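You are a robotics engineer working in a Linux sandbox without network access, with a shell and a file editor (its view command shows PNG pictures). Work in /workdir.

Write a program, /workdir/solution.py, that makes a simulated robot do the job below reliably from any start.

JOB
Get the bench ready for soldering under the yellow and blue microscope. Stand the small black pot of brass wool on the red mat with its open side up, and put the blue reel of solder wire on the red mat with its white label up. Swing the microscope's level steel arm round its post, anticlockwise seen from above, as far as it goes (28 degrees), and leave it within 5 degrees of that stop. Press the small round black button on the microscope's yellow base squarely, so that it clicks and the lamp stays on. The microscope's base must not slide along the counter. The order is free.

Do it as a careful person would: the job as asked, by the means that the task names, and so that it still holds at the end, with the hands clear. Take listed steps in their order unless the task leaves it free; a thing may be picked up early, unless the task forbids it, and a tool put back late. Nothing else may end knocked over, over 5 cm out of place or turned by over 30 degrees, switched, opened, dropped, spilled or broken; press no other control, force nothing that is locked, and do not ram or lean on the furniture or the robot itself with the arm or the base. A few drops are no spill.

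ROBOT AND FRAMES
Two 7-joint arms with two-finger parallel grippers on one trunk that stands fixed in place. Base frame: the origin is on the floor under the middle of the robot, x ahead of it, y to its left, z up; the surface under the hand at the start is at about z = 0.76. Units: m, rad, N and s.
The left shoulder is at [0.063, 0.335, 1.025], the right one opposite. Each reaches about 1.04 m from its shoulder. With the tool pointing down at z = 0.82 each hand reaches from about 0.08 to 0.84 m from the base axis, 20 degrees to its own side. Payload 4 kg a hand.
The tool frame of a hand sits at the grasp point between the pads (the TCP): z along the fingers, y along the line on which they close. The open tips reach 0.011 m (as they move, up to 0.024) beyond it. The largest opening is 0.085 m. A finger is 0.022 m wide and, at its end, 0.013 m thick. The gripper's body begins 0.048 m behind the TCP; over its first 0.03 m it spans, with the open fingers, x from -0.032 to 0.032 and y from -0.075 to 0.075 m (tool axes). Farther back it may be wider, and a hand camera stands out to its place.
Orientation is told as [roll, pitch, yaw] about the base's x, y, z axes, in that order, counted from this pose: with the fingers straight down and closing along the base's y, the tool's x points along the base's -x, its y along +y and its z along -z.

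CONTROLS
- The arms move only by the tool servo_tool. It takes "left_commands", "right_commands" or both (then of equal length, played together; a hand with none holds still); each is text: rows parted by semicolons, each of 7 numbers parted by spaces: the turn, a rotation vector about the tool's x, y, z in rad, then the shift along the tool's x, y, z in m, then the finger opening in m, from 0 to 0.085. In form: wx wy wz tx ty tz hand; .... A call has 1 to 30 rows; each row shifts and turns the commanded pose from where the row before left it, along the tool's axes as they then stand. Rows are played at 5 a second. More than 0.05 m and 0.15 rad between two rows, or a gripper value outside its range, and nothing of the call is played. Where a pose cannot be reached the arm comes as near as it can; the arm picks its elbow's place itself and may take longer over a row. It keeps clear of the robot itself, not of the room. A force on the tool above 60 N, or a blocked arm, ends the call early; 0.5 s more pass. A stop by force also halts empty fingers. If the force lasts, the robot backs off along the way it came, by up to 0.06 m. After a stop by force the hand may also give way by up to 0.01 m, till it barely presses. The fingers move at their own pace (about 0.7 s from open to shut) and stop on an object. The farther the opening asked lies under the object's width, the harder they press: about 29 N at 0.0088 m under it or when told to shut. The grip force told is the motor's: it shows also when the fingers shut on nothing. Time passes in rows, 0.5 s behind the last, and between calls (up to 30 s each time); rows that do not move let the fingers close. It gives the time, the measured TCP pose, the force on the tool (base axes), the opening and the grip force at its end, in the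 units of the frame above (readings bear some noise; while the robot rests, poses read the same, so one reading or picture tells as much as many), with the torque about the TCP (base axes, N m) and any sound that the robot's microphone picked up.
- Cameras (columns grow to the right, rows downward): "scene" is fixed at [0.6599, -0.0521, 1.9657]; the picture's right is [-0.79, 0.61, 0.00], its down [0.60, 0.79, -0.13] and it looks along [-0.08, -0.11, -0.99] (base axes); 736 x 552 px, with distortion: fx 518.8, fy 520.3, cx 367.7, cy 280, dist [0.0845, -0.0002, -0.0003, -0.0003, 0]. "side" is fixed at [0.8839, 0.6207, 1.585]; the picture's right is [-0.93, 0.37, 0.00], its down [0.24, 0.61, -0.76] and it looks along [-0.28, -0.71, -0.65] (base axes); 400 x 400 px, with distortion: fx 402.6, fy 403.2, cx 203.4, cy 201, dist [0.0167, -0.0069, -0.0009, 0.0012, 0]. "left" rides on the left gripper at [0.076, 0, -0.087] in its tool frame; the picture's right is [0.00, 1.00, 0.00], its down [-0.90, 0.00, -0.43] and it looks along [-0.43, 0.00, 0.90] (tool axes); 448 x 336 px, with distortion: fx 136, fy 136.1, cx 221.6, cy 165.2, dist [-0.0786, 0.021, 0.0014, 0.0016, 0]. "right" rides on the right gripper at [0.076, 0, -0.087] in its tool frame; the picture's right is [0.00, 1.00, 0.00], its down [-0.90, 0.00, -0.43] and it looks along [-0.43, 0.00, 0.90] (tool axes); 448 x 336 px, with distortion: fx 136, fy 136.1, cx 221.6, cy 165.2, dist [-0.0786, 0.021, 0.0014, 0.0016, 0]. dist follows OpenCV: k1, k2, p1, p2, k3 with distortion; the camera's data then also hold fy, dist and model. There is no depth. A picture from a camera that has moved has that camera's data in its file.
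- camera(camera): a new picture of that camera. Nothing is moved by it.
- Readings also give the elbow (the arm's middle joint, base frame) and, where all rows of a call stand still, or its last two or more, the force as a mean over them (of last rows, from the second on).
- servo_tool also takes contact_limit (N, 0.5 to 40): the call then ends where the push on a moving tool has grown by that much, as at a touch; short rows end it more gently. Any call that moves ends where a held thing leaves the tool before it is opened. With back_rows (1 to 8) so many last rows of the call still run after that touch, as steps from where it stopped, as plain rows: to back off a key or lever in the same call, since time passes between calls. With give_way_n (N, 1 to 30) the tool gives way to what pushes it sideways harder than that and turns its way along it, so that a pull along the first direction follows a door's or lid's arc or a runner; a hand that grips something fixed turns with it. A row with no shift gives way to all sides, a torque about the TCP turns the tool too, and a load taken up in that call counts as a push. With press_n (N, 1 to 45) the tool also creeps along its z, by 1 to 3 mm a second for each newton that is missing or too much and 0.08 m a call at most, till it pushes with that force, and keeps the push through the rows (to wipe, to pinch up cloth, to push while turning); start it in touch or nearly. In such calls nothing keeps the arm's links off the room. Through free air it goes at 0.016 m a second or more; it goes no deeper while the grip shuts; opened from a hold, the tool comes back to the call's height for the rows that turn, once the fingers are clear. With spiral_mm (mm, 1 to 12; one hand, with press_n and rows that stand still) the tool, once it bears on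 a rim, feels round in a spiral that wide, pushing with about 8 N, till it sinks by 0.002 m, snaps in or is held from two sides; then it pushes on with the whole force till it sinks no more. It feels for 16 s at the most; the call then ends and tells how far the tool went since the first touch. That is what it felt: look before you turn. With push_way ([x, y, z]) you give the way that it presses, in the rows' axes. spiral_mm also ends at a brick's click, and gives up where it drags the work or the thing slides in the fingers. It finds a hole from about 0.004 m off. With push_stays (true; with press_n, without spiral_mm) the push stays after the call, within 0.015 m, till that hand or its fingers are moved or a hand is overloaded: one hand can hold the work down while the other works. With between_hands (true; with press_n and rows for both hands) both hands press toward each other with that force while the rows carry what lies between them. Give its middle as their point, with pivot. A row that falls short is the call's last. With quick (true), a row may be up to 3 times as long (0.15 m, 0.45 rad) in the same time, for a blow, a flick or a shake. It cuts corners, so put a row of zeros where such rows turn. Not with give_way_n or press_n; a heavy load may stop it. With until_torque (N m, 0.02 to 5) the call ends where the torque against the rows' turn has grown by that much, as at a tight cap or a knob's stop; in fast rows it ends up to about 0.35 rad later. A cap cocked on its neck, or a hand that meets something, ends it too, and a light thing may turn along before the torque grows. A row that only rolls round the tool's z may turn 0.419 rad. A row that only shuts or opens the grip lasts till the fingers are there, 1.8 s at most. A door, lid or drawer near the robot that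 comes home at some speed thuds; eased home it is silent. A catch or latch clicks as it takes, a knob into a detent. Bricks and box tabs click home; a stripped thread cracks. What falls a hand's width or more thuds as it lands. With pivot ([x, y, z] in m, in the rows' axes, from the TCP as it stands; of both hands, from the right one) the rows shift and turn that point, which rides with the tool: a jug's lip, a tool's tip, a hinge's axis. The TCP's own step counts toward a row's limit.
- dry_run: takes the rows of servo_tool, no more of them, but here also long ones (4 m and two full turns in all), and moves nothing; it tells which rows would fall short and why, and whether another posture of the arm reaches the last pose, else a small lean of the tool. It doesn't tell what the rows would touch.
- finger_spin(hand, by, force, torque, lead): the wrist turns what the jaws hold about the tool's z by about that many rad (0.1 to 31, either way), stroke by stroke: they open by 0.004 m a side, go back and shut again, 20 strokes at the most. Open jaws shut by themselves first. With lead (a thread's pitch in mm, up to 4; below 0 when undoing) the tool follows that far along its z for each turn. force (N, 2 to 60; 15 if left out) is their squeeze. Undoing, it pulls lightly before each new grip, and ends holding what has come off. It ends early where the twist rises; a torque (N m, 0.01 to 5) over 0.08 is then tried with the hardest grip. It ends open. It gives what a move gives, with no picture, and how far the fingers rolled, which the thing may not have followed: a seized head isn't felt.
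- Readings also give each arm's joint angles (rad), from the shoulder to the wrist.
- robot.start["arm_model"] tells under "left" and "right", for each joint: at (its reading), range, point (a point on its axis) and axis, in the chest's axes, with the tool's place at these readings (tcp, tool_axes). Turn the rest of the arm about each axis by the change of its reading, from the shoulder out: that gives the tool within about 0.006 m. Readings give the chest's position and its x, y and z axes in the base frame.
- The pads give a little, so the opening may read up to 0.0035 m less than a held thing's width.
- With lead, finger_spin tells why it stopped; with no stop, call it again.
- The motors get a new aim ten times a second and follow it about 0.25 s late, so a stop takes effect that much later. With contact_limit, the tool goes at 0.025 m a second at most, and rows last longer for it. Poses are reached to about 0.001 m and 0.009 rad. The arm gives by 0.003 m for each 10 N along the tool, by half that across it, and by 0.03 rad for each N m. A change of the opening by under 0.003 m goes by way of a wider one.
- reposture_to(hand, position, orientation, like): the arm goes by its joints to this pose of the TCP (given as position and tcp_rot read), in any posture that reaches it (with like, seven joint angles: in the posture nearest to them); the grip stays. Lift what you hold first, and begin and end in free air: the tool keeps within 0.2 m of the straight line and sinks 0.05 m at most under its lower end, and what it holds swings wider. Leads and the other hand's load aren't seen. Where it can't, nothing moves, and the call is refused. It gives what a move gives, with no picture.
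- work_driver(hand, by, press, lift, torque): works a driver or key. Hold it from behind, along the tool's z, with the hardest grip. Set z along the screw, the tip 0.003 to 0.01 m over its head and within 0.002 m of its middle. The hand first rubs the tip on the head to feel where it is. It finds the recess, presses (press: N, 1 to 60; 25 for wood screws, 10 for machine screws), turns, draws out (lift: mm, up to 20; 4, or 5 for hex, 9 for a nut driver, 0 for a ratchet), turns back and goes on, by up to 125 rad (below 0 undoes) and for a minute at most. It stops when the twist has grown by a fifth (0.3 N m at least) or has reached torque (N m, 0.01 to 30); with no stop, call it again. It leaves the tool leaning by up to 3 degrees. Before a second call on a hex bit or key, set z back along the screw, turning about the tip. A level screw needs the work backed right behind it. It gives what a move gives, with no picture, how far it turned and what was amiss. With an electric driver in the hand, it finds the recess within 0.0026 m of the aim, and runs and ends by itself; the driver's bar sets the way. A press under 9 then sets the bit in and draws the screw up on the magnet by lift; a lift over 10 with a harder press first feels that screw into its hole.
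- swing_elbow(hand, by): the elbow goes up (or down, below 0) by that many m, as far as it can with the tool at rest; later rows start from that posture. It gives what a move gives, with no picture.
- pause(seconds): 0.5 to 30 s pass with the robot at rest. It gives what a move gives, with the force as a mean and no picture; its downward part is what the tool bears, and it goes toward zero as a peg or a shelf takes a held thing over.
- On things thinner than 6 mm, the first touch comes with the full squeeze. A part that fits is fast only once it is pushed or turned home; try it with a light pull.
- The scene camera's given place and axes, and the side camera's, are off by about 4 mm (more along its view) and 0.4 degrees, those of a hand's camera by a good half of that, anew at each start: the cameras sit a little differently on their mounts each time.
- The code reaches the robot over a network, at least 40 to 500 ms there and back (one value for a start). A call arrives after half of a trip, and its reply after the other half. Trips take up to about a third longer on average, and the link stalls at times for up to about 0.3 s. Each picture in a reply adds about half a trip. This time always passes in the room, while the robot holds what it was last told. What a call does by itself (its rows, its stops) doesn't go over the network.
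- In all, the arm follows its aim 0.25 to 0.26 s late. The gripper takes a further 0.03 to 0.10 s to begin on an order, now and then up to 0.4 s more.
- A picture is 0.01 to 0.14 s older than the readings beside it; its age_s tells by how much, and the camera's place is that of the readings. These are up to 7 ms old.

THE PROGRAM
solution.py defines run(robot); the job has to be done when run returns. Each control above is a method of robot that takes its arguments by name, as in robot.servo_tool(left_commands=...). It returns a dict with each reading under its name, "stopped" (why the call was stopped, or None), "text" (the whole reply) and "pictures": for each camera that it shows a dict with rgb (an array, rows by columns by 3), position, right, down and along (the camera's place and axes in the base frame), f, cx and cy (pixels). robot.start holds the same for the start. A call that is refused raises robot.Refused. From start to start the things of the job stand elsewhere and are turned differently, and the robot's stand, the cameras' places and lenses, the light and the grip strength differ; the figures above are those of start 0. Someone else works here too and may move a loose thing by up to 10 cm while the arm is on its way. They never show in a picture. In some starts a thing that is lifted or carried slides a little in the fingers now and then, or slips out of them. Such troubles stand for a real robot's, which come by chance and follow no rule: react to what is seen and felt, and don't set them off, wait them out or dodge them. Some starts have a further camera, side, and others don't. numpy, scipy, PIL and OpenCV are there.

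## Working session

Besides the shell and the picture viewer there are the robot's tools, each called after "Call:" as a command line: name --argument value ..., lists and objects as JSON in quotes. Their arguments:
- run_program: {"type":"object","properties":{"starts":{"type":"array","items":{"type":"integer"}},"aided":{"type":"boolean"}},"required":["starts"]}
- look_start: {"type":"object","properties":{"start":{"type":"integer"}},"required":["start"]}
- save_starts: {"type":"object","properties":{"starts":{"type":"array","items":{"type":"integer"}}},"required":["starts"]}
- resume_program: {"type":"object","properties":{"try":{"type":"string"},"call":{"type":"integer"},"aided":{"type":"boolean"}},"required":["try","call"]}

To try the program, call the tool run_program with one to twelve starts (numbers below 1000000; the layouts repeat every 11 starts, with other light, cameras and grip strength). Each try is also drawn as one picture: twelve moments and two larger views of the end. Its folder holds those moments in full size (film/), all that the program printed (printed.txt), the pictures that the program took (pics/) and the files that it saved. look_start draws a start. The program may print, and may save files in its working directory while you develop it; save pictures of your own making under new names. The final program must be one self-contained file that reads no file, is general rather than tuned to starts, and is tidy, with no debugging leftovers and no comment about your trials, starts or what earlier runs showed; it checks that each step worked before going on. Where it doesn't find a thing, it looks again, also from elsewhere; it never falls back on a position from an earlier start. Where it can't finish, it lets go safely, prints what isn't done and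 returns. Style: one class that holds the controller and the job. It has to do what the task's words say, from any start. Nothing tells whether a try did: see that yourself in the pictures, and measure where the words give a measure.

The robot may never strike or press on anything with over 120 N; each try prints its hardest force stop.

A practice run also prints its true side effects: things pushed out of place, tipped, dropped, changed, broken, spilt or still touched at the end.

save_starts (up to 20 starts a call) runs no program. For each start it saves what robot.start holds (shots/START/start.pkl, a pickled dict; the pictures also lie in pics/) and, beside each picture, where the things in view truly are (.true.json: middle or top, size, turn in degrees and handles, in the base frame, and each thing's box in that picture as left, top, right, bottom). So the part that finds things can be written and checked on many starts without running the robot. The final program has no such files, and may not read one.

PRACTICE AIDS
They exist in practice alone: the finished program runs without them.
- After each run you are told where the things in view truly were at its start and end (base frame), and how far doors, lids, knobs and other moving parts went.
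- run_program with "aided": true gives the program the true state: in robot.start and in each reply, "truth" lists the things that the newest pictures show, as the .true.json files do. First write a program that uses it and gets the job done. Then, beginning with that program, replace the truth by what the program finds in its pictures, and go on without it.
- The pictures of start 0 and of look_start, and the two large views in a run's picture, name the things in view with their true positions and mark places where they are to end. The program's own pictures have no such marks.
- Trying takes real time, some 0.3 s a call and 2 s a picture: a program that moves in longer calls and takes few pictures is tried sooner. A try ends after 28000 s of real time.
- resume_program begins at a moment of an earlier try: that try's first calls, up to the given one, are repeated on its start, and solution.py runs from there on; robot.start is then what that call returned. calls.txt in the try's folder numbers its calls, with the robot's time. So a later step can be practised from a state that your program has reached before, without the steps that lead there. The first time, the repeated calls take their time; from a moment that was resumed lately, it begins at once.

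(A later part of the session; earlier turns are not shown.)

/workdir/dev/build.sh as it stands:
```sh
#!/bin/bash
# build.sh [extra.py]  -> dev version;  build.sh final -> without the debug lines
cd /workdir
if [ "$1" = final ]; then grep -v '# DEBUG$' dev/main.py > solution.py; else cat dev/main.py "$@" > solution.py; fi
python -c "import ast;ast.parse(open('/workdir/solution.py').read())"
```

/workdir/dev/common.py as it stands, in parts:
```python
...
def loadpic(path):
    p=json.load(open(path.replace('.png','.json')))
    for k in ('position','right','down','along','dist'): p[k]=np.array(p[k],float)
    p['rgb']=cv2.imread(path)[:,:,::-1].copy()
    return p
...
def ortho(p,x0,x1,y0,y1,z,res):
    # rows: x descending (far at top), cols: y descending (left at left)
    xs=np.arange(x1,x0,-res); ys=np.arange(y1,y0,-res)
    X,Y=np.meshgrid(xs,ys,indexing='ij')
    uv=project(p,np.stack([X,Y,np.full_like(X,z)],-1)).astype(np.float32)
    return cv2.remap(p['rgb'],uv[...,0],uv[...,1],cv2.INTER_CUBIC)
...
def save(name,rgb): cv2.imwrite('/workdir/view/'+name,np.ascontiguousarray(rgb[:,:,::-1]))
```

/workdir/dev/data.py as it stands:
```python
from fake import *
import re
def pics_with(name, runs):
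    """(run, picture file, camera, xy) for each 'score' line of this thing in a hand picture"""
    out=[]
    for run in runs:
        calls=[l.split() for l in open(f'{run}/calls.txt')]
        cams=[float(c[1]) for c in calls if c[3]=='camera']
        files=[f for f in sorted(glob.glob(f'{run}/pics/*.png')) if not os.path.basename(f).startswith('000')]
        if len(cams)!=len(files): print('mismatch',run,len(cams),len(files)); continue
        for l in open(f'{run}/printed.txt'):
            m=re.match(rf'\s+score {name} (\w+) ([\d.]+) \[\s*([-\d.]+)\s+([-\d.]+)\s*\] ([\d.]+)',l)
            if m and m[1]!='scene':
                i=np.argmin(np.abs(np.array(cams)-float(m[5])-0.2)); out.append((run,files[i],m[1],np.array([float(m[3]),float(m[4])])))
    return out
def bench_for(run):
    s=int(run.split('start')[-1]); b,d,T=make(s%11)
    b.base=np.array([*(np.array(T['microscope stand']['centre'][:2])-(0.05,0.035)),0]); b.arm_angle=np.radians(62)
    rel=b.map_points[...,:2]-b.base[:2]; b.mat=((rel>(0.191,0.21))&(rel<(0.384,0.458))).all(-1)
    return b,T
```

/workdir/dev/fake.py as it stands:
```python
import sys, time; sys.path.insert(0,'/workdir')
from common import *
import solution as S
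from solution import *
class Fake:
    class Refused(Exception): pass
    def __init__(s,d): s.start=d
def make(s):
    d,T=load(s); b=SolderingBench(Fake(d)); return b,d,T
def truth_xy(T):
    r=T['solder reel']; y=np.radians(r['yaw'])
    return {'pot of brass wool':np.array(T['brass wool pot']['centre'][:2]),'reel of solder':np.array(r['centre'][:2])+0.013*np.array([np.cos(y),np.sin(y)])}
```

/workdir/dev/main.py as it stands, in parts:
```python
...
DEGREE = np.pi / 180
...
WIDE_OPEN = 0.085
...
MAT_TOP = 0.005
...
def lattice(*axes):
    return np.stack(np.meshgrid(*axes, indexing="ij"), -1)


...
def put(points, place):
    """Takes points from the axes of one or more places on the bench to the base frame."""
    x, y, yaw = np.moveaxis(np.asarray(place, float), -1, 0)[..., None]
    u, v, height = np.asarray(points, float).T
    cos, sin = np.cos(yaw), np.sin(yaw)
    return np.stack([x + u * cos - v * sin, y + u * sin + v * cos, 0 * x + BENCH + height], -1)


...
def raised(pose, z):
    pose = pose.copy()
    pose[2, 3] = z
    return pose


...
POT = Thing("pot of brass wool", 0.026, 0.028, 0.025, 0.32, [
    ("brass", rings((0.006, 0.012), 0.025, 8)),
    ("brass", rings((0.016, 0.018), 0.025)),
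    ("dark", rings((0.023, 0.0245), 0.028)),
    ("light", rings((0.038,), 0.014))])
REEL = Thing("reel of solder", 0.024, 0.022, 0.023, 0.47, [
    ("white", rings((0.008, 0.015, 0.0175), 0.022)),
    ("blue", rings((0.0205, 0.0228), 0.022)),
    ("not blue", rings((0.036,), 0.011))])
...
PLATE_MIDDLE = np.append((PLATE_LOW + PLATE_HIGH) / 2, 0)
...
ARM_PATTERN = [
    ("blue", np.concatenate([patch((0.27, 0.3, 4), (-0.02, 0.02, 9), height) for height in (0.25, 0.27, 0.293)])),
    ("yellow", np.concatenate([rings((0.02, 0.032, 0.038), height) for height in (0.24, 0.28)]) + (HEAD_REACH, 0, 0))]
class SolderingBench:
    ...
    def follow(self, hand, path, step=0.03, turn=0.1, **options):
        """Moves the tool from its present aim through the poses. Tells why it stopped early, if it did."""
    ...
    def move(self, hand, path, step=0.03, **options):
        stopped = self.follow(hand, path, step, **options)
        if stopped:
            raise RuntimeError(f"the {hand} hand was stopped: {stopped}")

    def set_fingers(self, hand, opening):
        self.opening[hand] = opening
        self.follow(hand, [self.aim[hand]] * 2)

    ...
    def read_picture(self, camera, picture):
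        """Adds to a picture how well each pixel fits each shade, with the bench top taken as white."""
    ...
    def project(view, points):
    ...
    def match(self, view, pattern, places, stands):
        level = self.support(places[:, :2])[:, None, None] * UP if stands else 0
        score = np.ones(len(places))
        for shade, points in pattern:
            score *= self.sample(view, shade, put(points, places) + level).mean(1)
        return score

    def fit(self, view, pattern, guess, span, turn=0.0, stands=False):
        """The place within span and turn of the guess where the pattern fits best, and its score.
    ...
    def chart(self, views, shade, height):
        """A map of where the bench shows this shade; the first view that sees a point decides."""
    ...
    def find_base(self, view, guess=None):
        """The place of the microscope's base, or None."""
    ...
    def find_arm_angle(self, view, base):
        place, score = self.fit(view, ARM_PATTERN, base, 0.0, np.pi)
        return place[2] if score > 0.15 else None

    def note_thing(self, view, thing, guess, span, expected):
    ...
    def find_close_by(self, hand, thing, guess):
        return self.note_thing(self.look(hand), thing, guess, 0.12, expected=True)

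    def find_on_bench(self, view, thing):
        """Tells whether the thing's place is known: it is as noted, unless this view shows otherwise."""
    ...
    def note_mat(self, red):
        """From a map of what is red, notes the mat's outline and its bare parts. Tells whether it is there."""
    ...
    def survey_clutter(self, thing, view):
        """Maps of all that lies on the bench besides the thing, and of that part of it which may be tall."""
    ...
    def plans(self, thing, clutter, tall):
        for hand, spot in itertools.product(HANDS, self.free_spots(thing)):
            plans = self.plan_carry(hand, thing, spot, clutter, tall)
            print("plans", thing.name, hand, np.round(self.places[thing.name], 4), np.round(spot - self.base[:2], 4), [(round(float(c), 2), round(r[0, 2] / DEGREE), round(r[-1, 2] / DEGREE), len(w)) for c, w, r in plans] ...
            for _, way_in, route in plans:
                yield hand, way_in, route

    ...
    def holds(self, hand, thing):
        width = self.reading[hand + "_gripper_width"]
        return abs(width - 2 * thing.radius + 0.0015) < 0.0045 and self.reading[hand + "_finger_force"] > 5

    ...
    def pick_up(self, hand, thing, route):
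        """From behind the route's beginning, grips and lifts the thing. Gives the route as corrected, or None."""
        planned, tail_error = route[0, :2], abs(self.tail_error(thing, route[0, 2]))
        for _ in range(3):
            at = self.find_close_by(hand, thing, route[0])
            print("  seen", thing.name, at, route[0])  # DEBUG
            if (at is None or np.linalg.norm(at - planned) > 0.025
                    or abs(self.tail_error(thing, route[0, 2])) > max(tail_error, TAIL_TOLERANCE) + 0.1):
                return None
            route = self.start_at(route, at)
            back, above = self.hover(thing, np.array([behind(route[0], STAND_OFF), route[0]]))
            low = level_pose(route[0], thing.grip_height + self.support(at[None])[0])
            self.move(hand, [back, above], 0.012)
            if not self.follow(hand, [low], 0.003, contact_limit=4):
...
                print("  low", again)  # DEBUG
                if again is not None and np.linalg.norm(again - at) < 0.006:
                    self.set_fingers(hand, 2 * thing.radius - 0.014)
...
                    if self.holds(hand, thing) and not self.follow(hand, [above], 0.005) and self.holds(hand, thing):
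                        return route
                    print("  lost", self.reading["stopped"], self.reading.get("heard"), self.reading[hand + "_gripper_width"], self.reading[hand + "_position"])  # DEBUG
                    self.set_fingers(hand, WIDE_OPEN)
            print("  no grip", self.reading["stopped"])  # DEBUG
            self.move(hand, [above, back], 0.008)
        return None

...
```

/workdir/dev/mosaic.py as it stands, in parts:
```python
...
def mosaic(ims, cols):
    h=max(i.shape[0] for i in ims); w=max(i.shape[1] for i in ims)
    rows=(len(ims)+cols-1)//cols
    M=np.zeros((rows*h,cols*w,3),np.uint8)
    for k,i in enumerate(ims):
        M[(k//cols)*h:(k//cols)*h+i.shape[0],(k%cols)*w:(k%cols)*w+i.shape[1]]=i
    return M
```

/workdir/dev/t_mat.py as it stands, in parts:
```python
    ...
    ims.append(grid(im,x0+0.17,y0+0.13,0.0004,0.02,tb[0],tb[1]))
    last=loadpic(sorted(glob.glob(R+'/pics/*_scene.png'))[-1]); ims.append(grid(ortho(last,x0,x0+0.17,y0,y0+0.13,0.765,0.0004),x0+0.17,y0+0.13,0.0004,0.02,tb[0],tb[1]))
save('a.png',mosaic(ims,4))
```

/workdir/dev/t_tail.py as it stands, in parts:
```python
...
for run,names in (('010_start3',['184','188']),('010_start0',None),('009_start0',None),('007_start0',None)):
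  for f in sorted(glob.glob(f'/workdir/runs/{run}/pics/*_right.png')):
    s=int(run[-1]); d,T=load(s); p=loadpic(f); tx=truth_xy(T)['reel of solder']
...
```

Call:
run_program --starts '[6,8,9,10]' --aided true

```text
start 6: the program ran to its end; ended at 461 s after 218 calls; force stops 0; side effects: none; picture: runs/014_start6/film.png
truly, at the start (base frame, m): brass wool pot middle [0.278, -0.168, 0.774], turned 124.0 degrees; red silicone mat middle [0.887, 0.014, 0.764], turned 90.0 degrees; solder reel middle [0.337, -0.33, 0.771], turned -49.0 degrees; microscope arm middle [0.724, -0.223, 1.021], turned to 0.0 degrees (shut 0.0, open 28.0); microscope lamp key middle [0.59, -0.225, 0.783], slid to -0.0 (shut 0.0, open 0.002); microscope stand middle [0.65, -0.285, 0.93], turned 90.0 degrees; white parts tray middle [0.535, 0.04, 0.766], turned 90.0 degrees; green scrap tray middle [0.535, 0.15, 0.766], turned 90.0 degrees; holder's sprung jaw middle [0.635, 0.039, 0.776], slid to 0.0027 (shut 0.0, open 0.036); navy donor board middle [0.635, 0.011, 0.769], turned 90.0 degrees; board holder middle [0.635, 0.03, 0.769], turned 90.0 degrees; blue precision screwdriver middle [0.565, -0.075, 0.763], turned 178.0 degrees
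truly, at the end (base frame, m): brass wool pot middle [0.83, -0.069, 0.779], turned 40.0 degrees; red silicone mat middle [0.887, 0.014, 0.764], turned 90.0 degrees; solder reel middle [0.905, -0.077, 0.776], turned 159.0 degrees; microscope arm middle [0.674, -0.182, 1.021], turned to 23.7 degrees (shut 0.0, open 28.0); microscope lamp key middle [0.59, -0.225, 0.783], slid to -0.0 (shut 0.0, open 0.002); microscope stand middle [0.65, -0.285, 0.93], turned 90.0 degrees; stock bottle cap middle [0.52, -0.535, 0.894], turned 90.0 degrees; alcohol stock bottle middle [0.52, -0.535, 0.829], turned 90.0 degrees; screen warmer plug middle [0.53, 0.595, 0.801], turned 90.0 degrees
truly, parts that move: microscope arm turns from 0 (shut) to 28 (open) degrees: 0 at the start, 0 to 28 on the way, 23.7 at the end; microscope lamp key slides from 0 (shut) to 2 (open) mm: -0 at the start, -0 to 1.2 on the way, -0 at the end; holder's sprung jaw slides from 0 (shut) to 36 (open) mm: 2.7 at the start, 2.7 to 2.7 on the way, 2.7 at the end; meter dial turns from 0 (shut) to 90 (open) degrees: 0 at the start, 0 to 0 on the way, 0 at the end; brass wool slides from 0 (shut) to 11 (open) mm: -0 at the start, -0 to -0 on the way, -0 at the end; focus knob turns from 0 (shut) to 300 (open) degrees: -0 at the start, -0 to -0 on the way, -0 at the end; microscope head slides from 0 (shut) to 40 (open) mm: -0 at the start, -0 to -0 on the way, -0 at the end; steel tweezers arm turns from 0 (shut) to 6 (open) degrees: 0 at the start, 0 to 0 on the way, 0 at the end
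, -0.2265, 0.807] [-0.2, -0.1, 1.0]
lamp True 1.3495743
Done: switching the lamp on.
  swing 28.6 2.77
  arm angle 61.104246245660775 145.8
  arm angle 60.43922949397636 150.9
  arm angle 60.45327052414258 155.9
short [65.85978476 66.45978476 65.27891829 60.45327052  4.82564777]
Done: swinging the microscope's arm.
    score pot of brass wool scene 0.75 [ 0.2815 -0.1669] 155.9
    score reel of solder scene 0.88 [ 0.3487 -0.3376] 155.9
    score reel of solder right 0.85 [ 0.3437 -0.3398] 171.6
    label -48 0.62
  from above [ 0.3436618  -0.33982609] turn by 0
plans reel of solder right [ 0.3437 -0.3398] [0.2907 0.2454] [(3.16, -110, 20, 7), (3.3, -120, 20, 7), (3.46, -105, 20, 7), (3.49, 65, 20, 7), (3.57, 105, 20, 7)]
    score reel of solder right 0.83 [ 0.3452 -0.3381] 201.8
    label -48 0.684
  from above [ 0.34522978 -0.33813181] turn by 81
  top grip 0.0473 25.8
  turned None
    score reel of solder right 0.84 [ 0.3442 -0.3373] 216.6
    label 31 0.715
plans reel of solder right [ 0.3442 -0.3373] [0.2907 0.2454] [(2.21, -110, 20, 7), (2.34, -120, 20, 7), (2.54, -105, 20, 7), (2.67, -135, 20, 7)]
    score reel of solder right 0.87 [ 0.3477 -0.3377] 261.8
    label 31 0.635
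  seen reel of solder [ 0.34767529 -0.33772618] [ 0.34420462 -0.33729176 -1.91899637]
    score reel of solder right 0.95 [ 0.348  -0.3366] 268.1
    label 33 0.681
  low [ 0.34795968 -0.33662266]
  grip 0.0477 31.8
  carried None 0.0477 [0.8852, -0.075, 0.8008]
  down True [0.8861, -0.0744, 0.7886] [0.1, 0.3, 0.1]
    score reel of solder right 0.76 [ 0.892 -0.07 ] 311.4
    label 160 0.437
  align [-0.0005  0.0009  0.    ] 0.73 438 517
  left at [ 0.8920103  -0.07004666]
  merit reel of solder 0.009 0.009
Done: putting the reel on the mat.
plans pot of brass wool right [ 0.2815 -0.1669] [0.2247 0.2494] [(1.41, 110, 25, 7), (1.49, 115, 25, 7), (1.51, -80, 25, 7), (1.6, -85, 25, 7), (1.74, 100, 25, 7)]
    score pot of brass wool right 0.78 [ 0.2774 -0.1705] 383.5
  seen pot of brass wool [ 0.27737762 -0.17049141] [ 0.2815454  -0.16690975  1.91985439]
    score pot of brass wool right 0.93 [ 0.2774 -0.1705] 389.8
  low [ 0.27737762 -0.17049141]
  grip 0.0513 31.7
  carried None 0.0513 [0.8206, -0.0734, 0.8045]
  down True [0.8204, -0.0734, 0.7901] [0.7, -0.2, 1.0]
    score pot of brass wool right 0.5 [ 0.8258 -0.0679] 426.7
  align [-0.0012  0.      0.    ] 0.81 261 350
  left at [ 0.82575489 -0.06794103]
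  merit pot of brass wool 0.009 0.009
Done: putting the pot on the mat.

start 8: the program ran to its end; ended at 451 s after 199 calls; force stops 0; side effects: none; picture: runs/014_start8/film.png
truly, at the start (base frame, m): brass wool pot middle [0.378, -0.281, 0.774], turned -48.0 degrees; red silicone mat middle [0.887, 0.264, 0.764], turned 90.0 degrees; solder reel middle [0.323, 0.04, 0.771], turned -158.0 degrees; microscope arm middle [0.723, 0.027, 1.021], turned to 0.0 degrees (shut 0.0, open 28.0); microscope lamp key middle [0.59, 0.025, 0.783], slid to -0.0 (shut 0.0, open 0.002); microscope stand middle [0.65, -0.035, 0.93], turned 90.0 degrees; stock bottle cap middle [0.52, -0.285, 0.894], turned 90.0 degrees; brass wool middle [0.378, -0.281, 0.779], slid to -0.0 (shut 0.0, open 0.011); alcohol stock bottle middle [0.52, -0.285, 0.829], turned 90.0 degrees; glass wash dish middle [0.519, -0.19, 0.775], turned 90.0 degrees
truly, at the end (base frame, m): brass wool pot middle [0.825, 0.181, 0.779], turned 37.0 degrees; red silicone mat middle [0.887, 0.264, 0.764], turned 90.0 degrees; solder reel middle [0.903, 0.166, 0.776], turned 142.0 degrees; microscope arm middle [0.674, 0.068, 1.021], turned to 23.7 degrees (shut 0.0, open 28.0); microscope lamp key middle [0.59, 0.025, 0.783], slid to -0.0 (shut 0.0, open 0.002); microscope stand middle [0.65, -0.035, 0.93], turned 90.0 degrees
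truly, parts that move: microscope arm turns from 0 (shut) to 28 (open) degrees: 0 at the start, 0 to 28 on the way, 23.7 at the end; microscope lamp key slides from 0 (shut) to 2 (open) mm: -0 at the start, -0 to 1.2 on the way, -0 at the end; brass wool slides from 0 (shut) to 11 (open) mm: -0 at the start, -0 to -0 on the way, -0 at the end; meter dial turns from 0 (shut) to 90 (open) degrees: 0 at the start, 0 to 0 on the way, 0 at the end; focus knob turns from 0 (shut) to 300 (open) degrees: -0 at the start, -0 to -0 on the way, -0 at the end; microscope head slides from 0 (shut) to 40 (open) mm: -0 at the start, -0 to -0 on the way, -0 at the end; holder's sprung jaw slides from 0 (shut) to 36 (open) mm: 2.7 at the start, 2.7 to 2.7 on the way, 2.7 at the end; steel tweezers arm turns from 0 (shut) to 6 (open) degrees: 0 at the start, 0 to 0 on the way, 0 at the end
microscope [ 0.605  -0.0689 -0.0023] [ 0.5985 -0.0708 -0.0019] 37.95822450595384
button [0.5913 0.0233 0.    ] 0.8586856327831178
pressed click, click [0.5906, 0.0228, 0.8068] [0.2, 0.9, 1.7]
lamp True 1.2543097
Done: switching the lamp on.
  swing 27.7 1.87
  swing 28.0 2.83
  arm angle 61.964230029936495 162.8
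  arm angle 61.901034270762146 168.3
short [65.9379361  65.9379361  66.15265001 61.90103427  4.25161574]
Done: swinging the microscope's arm.
    score pot of brass wool scene 0.75 [ 0.3775 -0.2808] 168.3
    score reel of solder scene 0.88 [0.3099 0.0343] 168.3
    score reel of solder right 0.78 [0.3889 0.0637] 191.9
    label -154 0.626
  from above [0.38889541 0.06369461] turn by 0
plans reel of solder right [0.3889 0.0637] [0.2895 0.2448] [(3.19, 85, 25, 7), (4.12, 95, 25, 7)]
    score reel of solder right 0.89 [0.3859 0.063 ] 239.9
    label -153 0.592
  seen reel of solder [0.38589541 0.06302223] [0.38889541 0.06369461 1.48352208]
    score reel of solder right 0.98 [0.3858 0.0628] 247.2
    label -153 0.571
  low [0.38580755 0.06282993]
  grip 0.0475 31.9
  carried None 0.047 [0.8827, 0.1694, 0.8022]
  down True [0.8827, 0.1698, 0.8011] [0.6, 1.0, 0.7]
    score reel of solder right 0.71 [0.8903 0.1733] 286.3
    label 141 0.327
  align [-0.0029  0.0008  0.    ] 0.75 468 599
  left at [0.89027906 0.1732666 ]
  merit reel of solder 0.009 0.009
Done: putting the reel on the mat.
plans pot of brass wool right [ 0.3775 -0.2808] [0.2235 0.2488] [(1.32, -60, 25, 7), (1.33, -70, 25, 7), (1.38, -80, 25, 7), (1.48, -85, 25, 7), (1.67, -50, 25, 7)]
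    score pot of brass wool right 0.76 [ 0.376  -0.2787] 358.9
  seen pot of brass wool [ 0.37599016 -0.27865833] [ 0.37750803 -0.28079236 -1.04710004]
    score pot of brass wool right 0.9 [ 0.375  -0.2787] 366.1
  low [ 0.37499016 -0.27865833]
  grip 0.0511 31.9
  carried None 0.0511 [0.8149, 0.1762, 0.8051]
  down True [0.8155, 0.1769, 0.7902] [0.3, -0.1, 0.6]
    score pot of brass wool right 0.51 [0.8202 0.1789] 410.4
  align [-0.0001 -0.0014  0.    ] 0.83 240 341
  left at [0.82022871 0.17890116]
  merit pot of brass wool 0.009 0.009
Done: putting the pot on the mat.

start 9: the program ran to its end; ended at 612 s after 293 calls; force stops 0; side effects: none; picture: runs/014_start9/film.png
truly, at the start (base frame, m): brass wool pot middle [0.413, -0.3, 0.774], turned -43.0 degrees; red silicone mat middle [0.887, 0.164, 0.764], turned 90.0 degrees; solder reel middle [0.363, 0.076, 0.771], turned 75.0 degrees; microscope arm middle [0.723, -0.073, 1.021], turned to 0.0 degrees (shut 0.0, open 28.0); microscope lamp key middle [0.59, -0.075, 0.783], slid to -0.0 (shut 0.0, open 0.002); microscope stand middle [0.65, -0.135, 0.93], turned 90.0 degrees; stock bottle cap middle [0.52, -0.385, 0.894], turned 90.0 degrees; brass wool middle [0.413, -0.3, 0.779], slid to -0.0 (shut 0.0, open 0.011)
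truly, at the end (base frame, m): brass wool pot middle [0.825, 0.081, 0.779], turned 24.0 degrees; red silicone mat middle [0.887, 0.164, 0.764], turned 90.0 degrees; solder reel middle [0.903, 0.077, 0.776], turned -176.0 degrees; microscope arm middle [0.674, -0.032, 1.021], turned to 23.7 degrees (shut 0.0, open 28.0); microscope lamp key middle [0.59, -0.075, 0.783], slid to -0.0 (shut 0.0, open 0.002); microscope stand middle [0.65, -0.135, 0.93], turned 90.0 degrees; stock bottle cap middle [0.52, -0.385, 0.894], turned 90.0 degrees
truly, parts that move: microscope arm turns from 0 (shut) to 28 (open) degrees: 0 at the start, 0 to 28 on the way, 23.7 at the end; microscope lamp key slides from 0 (shut) to 2 (open) mm: -0 at the start, -0 to 1.2 on the way, -0 at the end; brass wool slides from 0 (shut) to 11 (open) mm: -0 at the start, -0 to -0 on the way, -0 at the end; meter dial turns from 0 (shut) to 90 (open) degrees: 0 at the start, 0 to 0 on the way, 0 at the end; focus knob turns from 0 (shut) to 300 (open) degrees: -0 at the start, -0 to -0 on the way, -0 at the end; microscope head slides from 0 (shut) to 40 (open) mm: -0 at the start, -0 to -0 on the way, -0 at the end; holder's sprung jaw slides from 0 (shut) to 36 (open) mm: 2.7 at the start, 2.7 to 2.7 on the way, 2.7 at the end; steel tweezers arm turns from 0 (shut) to 6 (open) degrees: 0 at the start, 0 to 0 on the way, 0 at the end
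l of solder right [0.3636 0.0029] [0.288  0.2451] [(4.05, 90, 25, 7), (4.28, 100, 25, 7)]
    score reel of solder right 0.85 [0.3599 0.0021] 335.2
    label -122 0.536
  seen reel of solder [0.35989858 0.00208805] [0.36360342 0.00289485 1.57079633]
    score reel of solder right 0.95 [0.3603 0.0013] 341.6
    label -123 0.564
  low [0.36025178 0.00134921]
  grip 0.0475 44.7
  lost None None 0.0337 [0.3604, -0.0053, 0.8189]
  no grip None
    score reel of solder right 0.84 [0.3583 0.0026] 351.1
    label -109 0.552
  seen reel of solder [0.35834711 0.00260859] [0.35989858 0.00208805 1.57079633]
    score reel of solder right 0.97 [0.3583 0.0022] 358.0
    label -110 0.556
  low [0.35834711 0.00215447]
  grip 0.0475 45.3
  carried None 0.0475 [0.8811, 0.0709, 0.8022]
  down True [0.8817, 0.0723, 0.7879] [-0.3, -0.2, 0.4]
    score reel of solder right 0.71 [0.8884 0.0769] 398.0
    label -175 0.331
  align [-0.0035  0.0005  0.    ] 0.76 468 602
  left at [0.8884233  0.07694235]
  merit reel of solder 0.009 0.009
Done: putting the reel on the mat.
plans pot of brass wool right [ 0.4147 -0.2978] [0.222  0.2471] [(2.33, -50, 20, 7), (2.46, -60, 20, 7), (2.88, -70, 20, 7)]
    score pot of brass wool right 0.71 [ 0.4122 -0.2974] 465.4
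  seen pot of brass wool [ 0.41220151 -0.29736756] [ 0.41466755 -0.29780803 -0.87266463]
    score pot of brass wool right 0.83 [ 0.4116 -0.2972] 471.8
  low [ 0.41159788 -0.29724446]
  grip 0.0508 44.5
  carried stopped in row 15 (right hand): the held thing left the tool; the commanded pose is now the measured one 0.0387 [0.433, -0.1798, 0.8197]
    score pot of brass wool right 0.31 [ 0.4177 -0.2343] 487.5
  left at None
    score pot of brass wool scene 0.83 [ 0.4196 -0.2337] 511.7
plans pot of brass wool right [ 0.4196 -0.2337] [0.222  0.2471] [(1.05, -50, 20, 7), (1.07, -60, 20, 7), (1.09, -65, 20, 7), (1.25, -75, 20, 7), (1.47, -80, 20, 7)]
    score pot of brass wool right 0.73 [ 0.4167 -0.2333] 541.5
  seen pot of brass wool [ 0.41672925 -0.23329053] [ 0.41960801 -0.23367533 -0.87265684]
    score pot of brass wool right 0.83 [ 0.416  -0.2329] 547.9
  low [ 0.41602928 -0.23291924]
  grip 0.0504 44.6
  carried None 0.0504 [0.8149, 0.0788, 0.805]
  down True [0.8154, 0.0775, 0.791] [0.0, 0.5, 0.3]
    score pot of brass wool right 0.57 [0.8213 0.0811] 585.6
  align [ 0.0011 -0.0006  0.    ] 0.86 208 316
  left at [0.82128703 0.08107653]
  merit pot of brass wool 0.007000000000000003 0.009
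Done: putting the pot on the mat.

start 10: the program ran to its end; ended at 444 s after 198 calls; force stops 0; side effects: none; picture: runs/014_start10/film.png
truly, at the start (base frame, m): brass wool pot middle [0.385, -0.386, 0.774], turned 35.0 degrees; red silicone mat middle [0.937, 0.064, 0.764], turned 90.0 degrees; solder reel middle [0.294, 0.061, 0.771], turned -102.0 degrees; microscope arm middle [0.774, -0.173, 1.021], turned to 0.0 degrees (shut 0.0, open 28.0); microscope lamp key middle [0.64, -0.175, 0.783], slid to -0.0 (shut 0.0, open 0.002); microscope stand middle [0.7, -0.235, 0.93], turned 90.0 degrees
truly, at the end (base frame, m): brass wool pot middle [0.877, -0.02, 0.779], turned 129.0 degrees; red silicone mat middle [0.937, 0.064, 0.764], turned 90.0 degrees; solder reel middle [0.953, -0.027, 0.776], turned 169.0 degrees; microscope arm middle [0.724, -0.132, 1.021], turned to 23.7 degrees (shut 0.0, open 28.0); microscope lamp key middle [0.64, -0.175, 0.783], slid to -0.0 (shut 0.0, open 0.002); microscope stand middle [0.7, -0.235, 0.93], turned 90.0 degrees; stock bottle cap middle [0.57, -0.485, 0.894], turned 90.0 degrees
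truly, parts that move: microscope arm turns from 0 (shut) to 28 (open) degrees: 0 at the start, 0 to 28 on the way, 23.7 at the end; microscope lamp key slides from 0 (shut) to 2 (open) mm: -0 at the start, -0 to 1.3 on the way, -0 at the end; brass wool slides from 0 (shut) to 11 (open) mm: -0 at the start, -0 to -0 on the way, -0 at the end; meter dial turns from 0 (shut) to 90 (open) degrees: 0 at the start, 0 to 0 on the way, 0 at the end; focus knob turns from 0 (shut) to 300 (open) degrees: -0 at the start, -0 to -0 on the way, -0 at the end; holder's sprung jaw slides from 0 (shut) to 36 (open) mm: 2.7 at the start, 2.7 to 2.7 on the way, 2.7 at the end; microscope head slides from 0 (shut) to 40 (open) mm: -0 at the start, -0 to -0 on the way, -0 at the end; steel tweezers arm turns from 0 (shut) to 6 (open) degrees: 0 at the start, 0 to 0 on the way, 0 at the end
microscope [ 0.6439 -0.2766  0.0008] [ 0.6517 -0.2699  0.0028] 38.046543042230645
button [ 0.6392 -0.1753  0.    ] 0.8430017336645506
pressed click, click [0.6393, -0.1757, 0.8068] [0.3, 0.6, 1.5]
lamp True 1.2373918
Done: switching the lamp on.
  swing 28.3 2.55
  arm angle 62.40149071068398 153.2
  arm angle 61.766829432135836 158.5
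  arm angle 61.7633279787252 163.8
short [66.09202646 66.39202646 66.10391553 61.76332798  4.34058755]
Done: swinging the microscope's arm.
    score pot of brass wool scene 0.75 [ 0.3868 -0.386 ] 163.8
    score reel of solder scene 0.83 [0.2915 0.0485] 163.8
    score reel of solder right 0.87 [0.2896 0.0483] 187.0
    label -102 0.593
  from above [0.28955209 0.04826564] turn by 0
plans reel of solder right [0.2896 0.0483] [0.2883 0.2459] [(1.78, 115, 25, 7), (1.8, 125, 25, 7), (1.81, 130, 25, 7), (1.87, 140, 25, 7), (2.3, 100, 25, 7)]
    score reel of solder right 0.87 [0.2892 0.0487] 237.7
    label -101 0.643
  seen reel of solder [0.28921847 0.04874175] [0.28955209 0.04826564 2.00636034]
    score reel of solder right 0.94 [0.2902 0.0485] 245.6
    label -102 0.687
  low [0.29021847 0.04846535]
  grip 0.0465 35.5
  carried None 0.0465 [0.934, -0.0286, 0.8024]
  down True [0.9349, -0.0283, 0.789] [0.7, -0.9, 1.7]
    score reel of solder right 0.78 [ 0.9405 -0.0241] 287.0
    label 170 0.279
  align [-0.0028 -0.0004  0.    ] 0.73 460 563
  left at [ 0.94047026 -0.02405765]
  merit reel of solder 0.009 0.009
Done: putting the reel on the mat.
plans pot of brass wool right [ 0.3868 -0.386 ] [0.2223 0.2479] [(1.37, -80, 15, 7), (1.39, -90, 15, 7), (1.42, -75, 15, 7), (1.51, -105, 15, 7), (1.62, -110, 15, 7)]
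    score pot of brass wool right 0.75 [ 0.3836 -0.385 ] 358.3
  seen pot of brass wool [ 0.38355549 -0.38503686] [ 0.38678878 -0.386      -1.3962634 ]
    score pot of brass wool right 0.89 [ 0.3834 -0.385 ] 365.2
  low [ 0.38342825 -0.38503686]
  grip 0.0511 36.3
  carried None 0.0511 [0.8679, -0.0221, 0.8055]
  down True [0.8682, -0.0229, 0.791] [0.0, 0.7, 0.7]
    score pot of brass wool right 0.55 [ 0.8746 -0.0189] 406.8
  align [ 0.     -0.0015  0.    ] 0.83 231 305
  left at [ 0.8745941  -0.01891046]
  merit pot of brass wool 0.009 0.009
Done: putting the pot on the mat.
```

```bash
cd /workdir/dev; python - <<'E'
from data import *
ims=[]
for run,idx in (('014_start8',(-10,-9,-8,-7)),('014_start9',(-9,-8,-7))):
    F=sorted(glob.glob(f'/workdir/runs/{run}/pics/*_right.png'))
    for i in idx:
        im=cv2.resize(cv2.imread(F[i])[110:290,135:315,::-1],None,fx=2,fy=2,interpolation=cv2.INTER_CUBIC).copy()
        cv2.putText(im,run[-6:]+' '+os.path.basename(F[i])[:3],(4,16),0,0.55,(255,255,0),2); ims.append(im)
run='/workdir/runs/014_start6'; b,T=bench_for(run); F=sorted(glob.glob(run+'/pics/*_scene.png'))
p=loadpic(F[5]); m=project(p,put([(0.25,0,0.26)],(*b.base[:2],1.15))[0]); k=1.5
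ims.append(cv2.warpAffine(p['rgb'],np.array([[k,0,180-k*m[0]],[0,k,180-k*m[1]]]),(360,360),flags=cv2.INTER_CUBIC))
save('a.png',mosaic(ims,4))
for f in (F[4],F[5],F[8]):
    v=b.read_picture('scene',loadpic(f)); a0=b.find_arm_angle(v,b.base); A=a0+np.radians(np.arange(-4,4.1,1)); P=lattice(b.base[:1],b.base[1:2],A).reshape(-1,3)
    print(os.path.basename(f),round(np.degrees(a0),2),[np.round(b.match(v,[q],P,False),2) for q in ARM_PATTERN])
E
```

```text
055_scene.png 38.87 [array([0.59, 0.68, 0.76, 0.82, 0.84, 0.85, 0.82, 0.76, 0.68]), array([0.68, 0.71, 0.73, 0.76, 0.78, 0.72, 0.68, 0.64, 0.55])]
093_scene.png 65.59 [array([0.63, 0.69, 0.75, 0.84, 0.89, 0.87, 0.8 , 0.7 , 0.6 ]), array([0.58, 0.6 , 0.66, 0.7 , 0.73, 0.69, 0.63, 0.56, 0.46])]
105_scene.png 61.38 [array([0.58, 0.66, 0.74, 0.83, 0.87, 0.85, 0.79, 0.7 , 0.61]), array([0.57, 0.6 , 0.67, 0.71, 0.73, 0.68, 0.63, 0.55, 0.48])]
```

View /workdir/view/a.png

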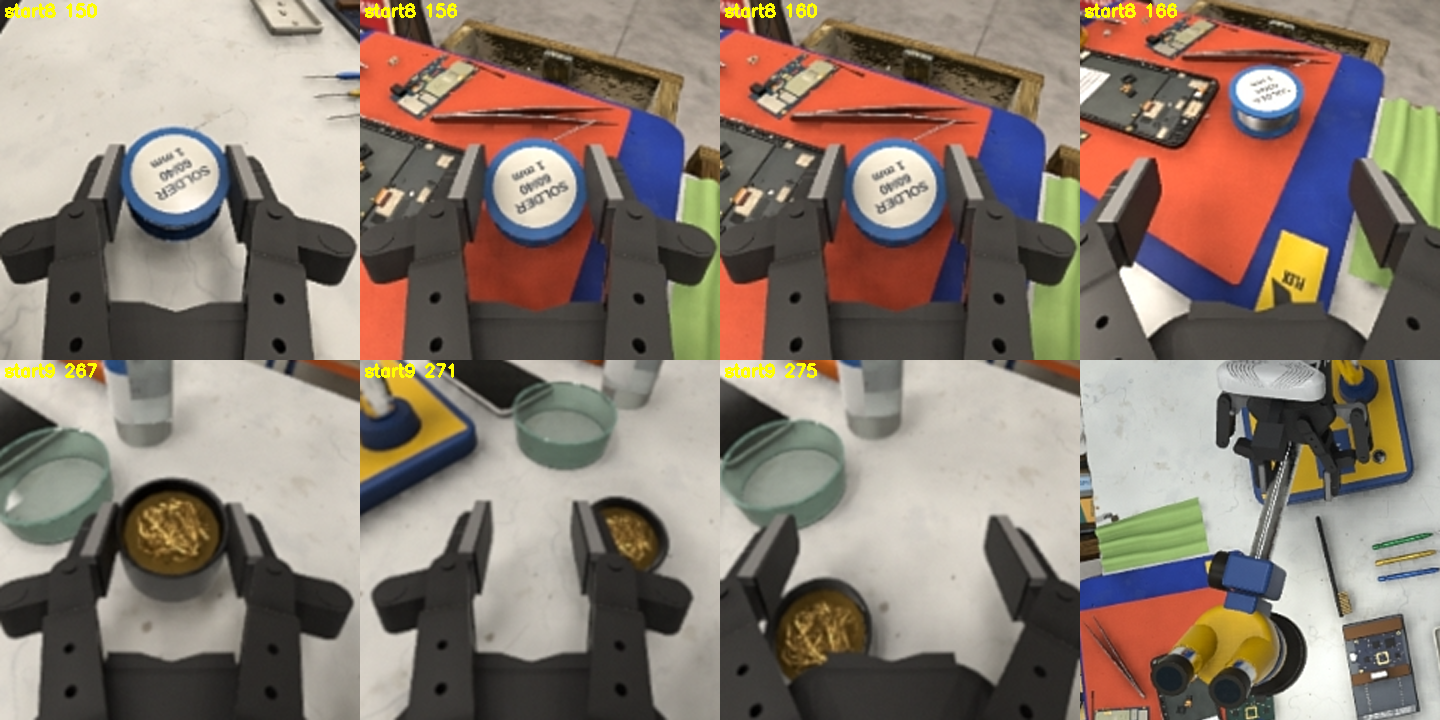

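```bash
cd /workdir/dev; python - <<'E'
s=open('main.py').read()
def rep(a,b,n=1):
    global s
    assert s.count(a)==n,(a,s.count(a))
    s=s.replace(a,b)
rep('''        place, score = self.fit(view, ARM_PATTERN, base, 0.0, np.pi)
        return place[2] if score > 0.15 else None
''','''        angles = np.arange(-180, 180, 0.25) * DEGREE
        score = self.match(view, ARM_PATTERN, lattice(base[:1], base[1:2], angles)[0, 0], False)
        weight = np.maximum(score - 0.5 * score.max(), 0)
        return np.angle(weight @ np.exp(1j * angles)) if score.max() > 0.15 else None
''')
a=s.index('''            if not self.follow(hand, [low], 0.003, contact_limit=4):
                again'''); b=s.index('            print("  no grip"')
s=s[:a]+'''            if self.follow(hand, [low], 0.003, contact_limit=4):
                self.move(hand, [raised(low, self.aim[hand][2, 3] + 0.001)])
            again = self.find_close_by(hand, thing, at)
            print("  low", again, round(self.aim[hand][2, 3] - low[2, 3], 4))  # DEBUG
            if self.aim[hand][2, 3] < low[2, 3] + 0.012 and again is not None and np.linalg.norm(again - at) < 0.008:
                self.set_fingers(hand, 2 * thing.radius - 0.014)
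                print("  grip", self.reading[hand + "_gripper_width"], self.reading[hand + "_finger_force"])  # DEBUG
                if self.holds(hand, thing) and not self.follow(hand, [above], 0.005) and self.holds(hand, thing):
                    return route
                print("  lost", self.reading["stopped"], self.reading.get("heard"), self.reading[hand + "_gripper_width"], self.reading[hand + "_position"])  # DEBUG
                self.set_fingers(hand, WIDE_OPEN)
'''+s[b:]
open('main.py','w').write(s)
E
./build.sh; cat >> data.py <<'E'
def restore(run):
    """the program's state after the swing, from a run's pictures"""
    b,T=bench_for(run); tb=b.base.copy(); b.base=None
    F=sorted(glob.glob(run+'/pics/*_scene.png')); v=b.read_picture('scene',loadpic(F[1])); rough=b.find_base(v); b.base=rough; b.arm_angle=b.find_arm_angle(v,rough)
    b.close_view=b.read_picture('right',loadpic(sorted(glob.glob(run+'/pics/*_right.png'))[1])); b.base=b.find_base(b.close_view,rough)
    b.scene_shift=(put([PLATE_MIDDLE],b.base)-put([PLATE_MIDDLE],rough))[0]
    R=sorted(glob.glob(run+'/pics/*_right.png'))[3]; after=[f for f in F if os.path.basename(f)<os.path.basename(R)][-1]
    b.arm_angle=np.radians(62); view=b.read_picture('scene',loadpic(after)); b.note_mat(b.chart([b.close_view,view],'red',MAT_TOP))
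    return b,T,view,loadpic(after),F
LAYOUT_RUNS=['/workdir/runs/'+r for r in '010_start0 011_start1 013_start2 011_start3 011_start4 013_start5 014_start6 013_start7 014_start8 014_start9 014_start10'.split()]
E
cat > t_ang.py <<'E'
from data import *
for run in LAYOUT_RUNS:
    b,T,view,p,F=restore(run); A=[np.degrees(b.find_arm_angle(b.read_picture('scene',loadpic(f)),b.base)) for f in (F[1],F[4],F[5])]; r=np.degrees(b.find_arm_angle(view,b.base))
    print(run[-11:],np.round(A,2),round(r,2),'travel',round(r-A[1],2),'drift',round(A[2]-r,2))
E
python t_ang.py; cat > t_routes.py <<'E'
from data import *
import io,contextlib
ims=[]
for run in LAYOUT_RUNS:
    b,T,view,p,F=restore(run); x0,x1=0.15,b.base[0]+0.36; y0,y1=b.base[1]-0.3,b.base[1]+0.42; res=0.0018
    p['position']=p['position']+b.scene_shift; im=ortho(p,x0,x0+0.86,y0,y1,0.765,res).copy()
    with contextlib.redirect_stdout(io.StringIO()):
        for t in (REEL,POT): b.find_on_bench(view,t)
        for t,col in ((REEL,(0,0,255)),(POT,(255,0,255))):
            if t.name not in b.places: continue
            c,tall=b.survey_clutter(t,view); hand,w,r=next(b.plans(t,c,tall))
            for q in r: cv2.circle(im,(int((y1-q[1])/res),int((x0+0.86-q[0])/res)),int(t.radius/res),col,1)
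            b.places[t.name]=r[-1,:2]
    ims.append(im)
save('a.png',mosaic(ims,4))
E
time python t_routes.py
```

```text
/010_start0 [38.33 38.31 63.53] 61.77 travel 23.47 drift 1.76
/011_start1 [37.73 37.74 63.04] 61.83 travel 24.09 drift 1.21
/013_start2 [38.06 38.04 63.62] 61.92 travel 23.88 drift 1.71
/011_start3 [38.   38.02 63.03] 61.89 travel 23.87 drift 1.14
/011_start4 [38.08 38.04 62.81] 61.45 travel 23.41 drift 1.36
/013_start5 [38.38 38.36 63.42] 61.96 travel 23.6 drift 1.47
/014_start6 [37.8  37.61 64.95] 60.26 travel 22.64 drift 4.69
/013_start7 [38.54 38.36 62.7 ] 61.16 travel 22.79 drift 1.54
/014_start8 [38.04 38.02 66.23] 61.9 travel 23.88 drift 4.33
/014_start9 [38.08 38.06 66.14] 61.83 travel 23.77 drift 4.31
014_start10 [38.15 38.13 66.13] 61.82 travel 23.69 drift 4.31
real	3m27.840s
user	3m13.233s
sys	0m11.988s
```

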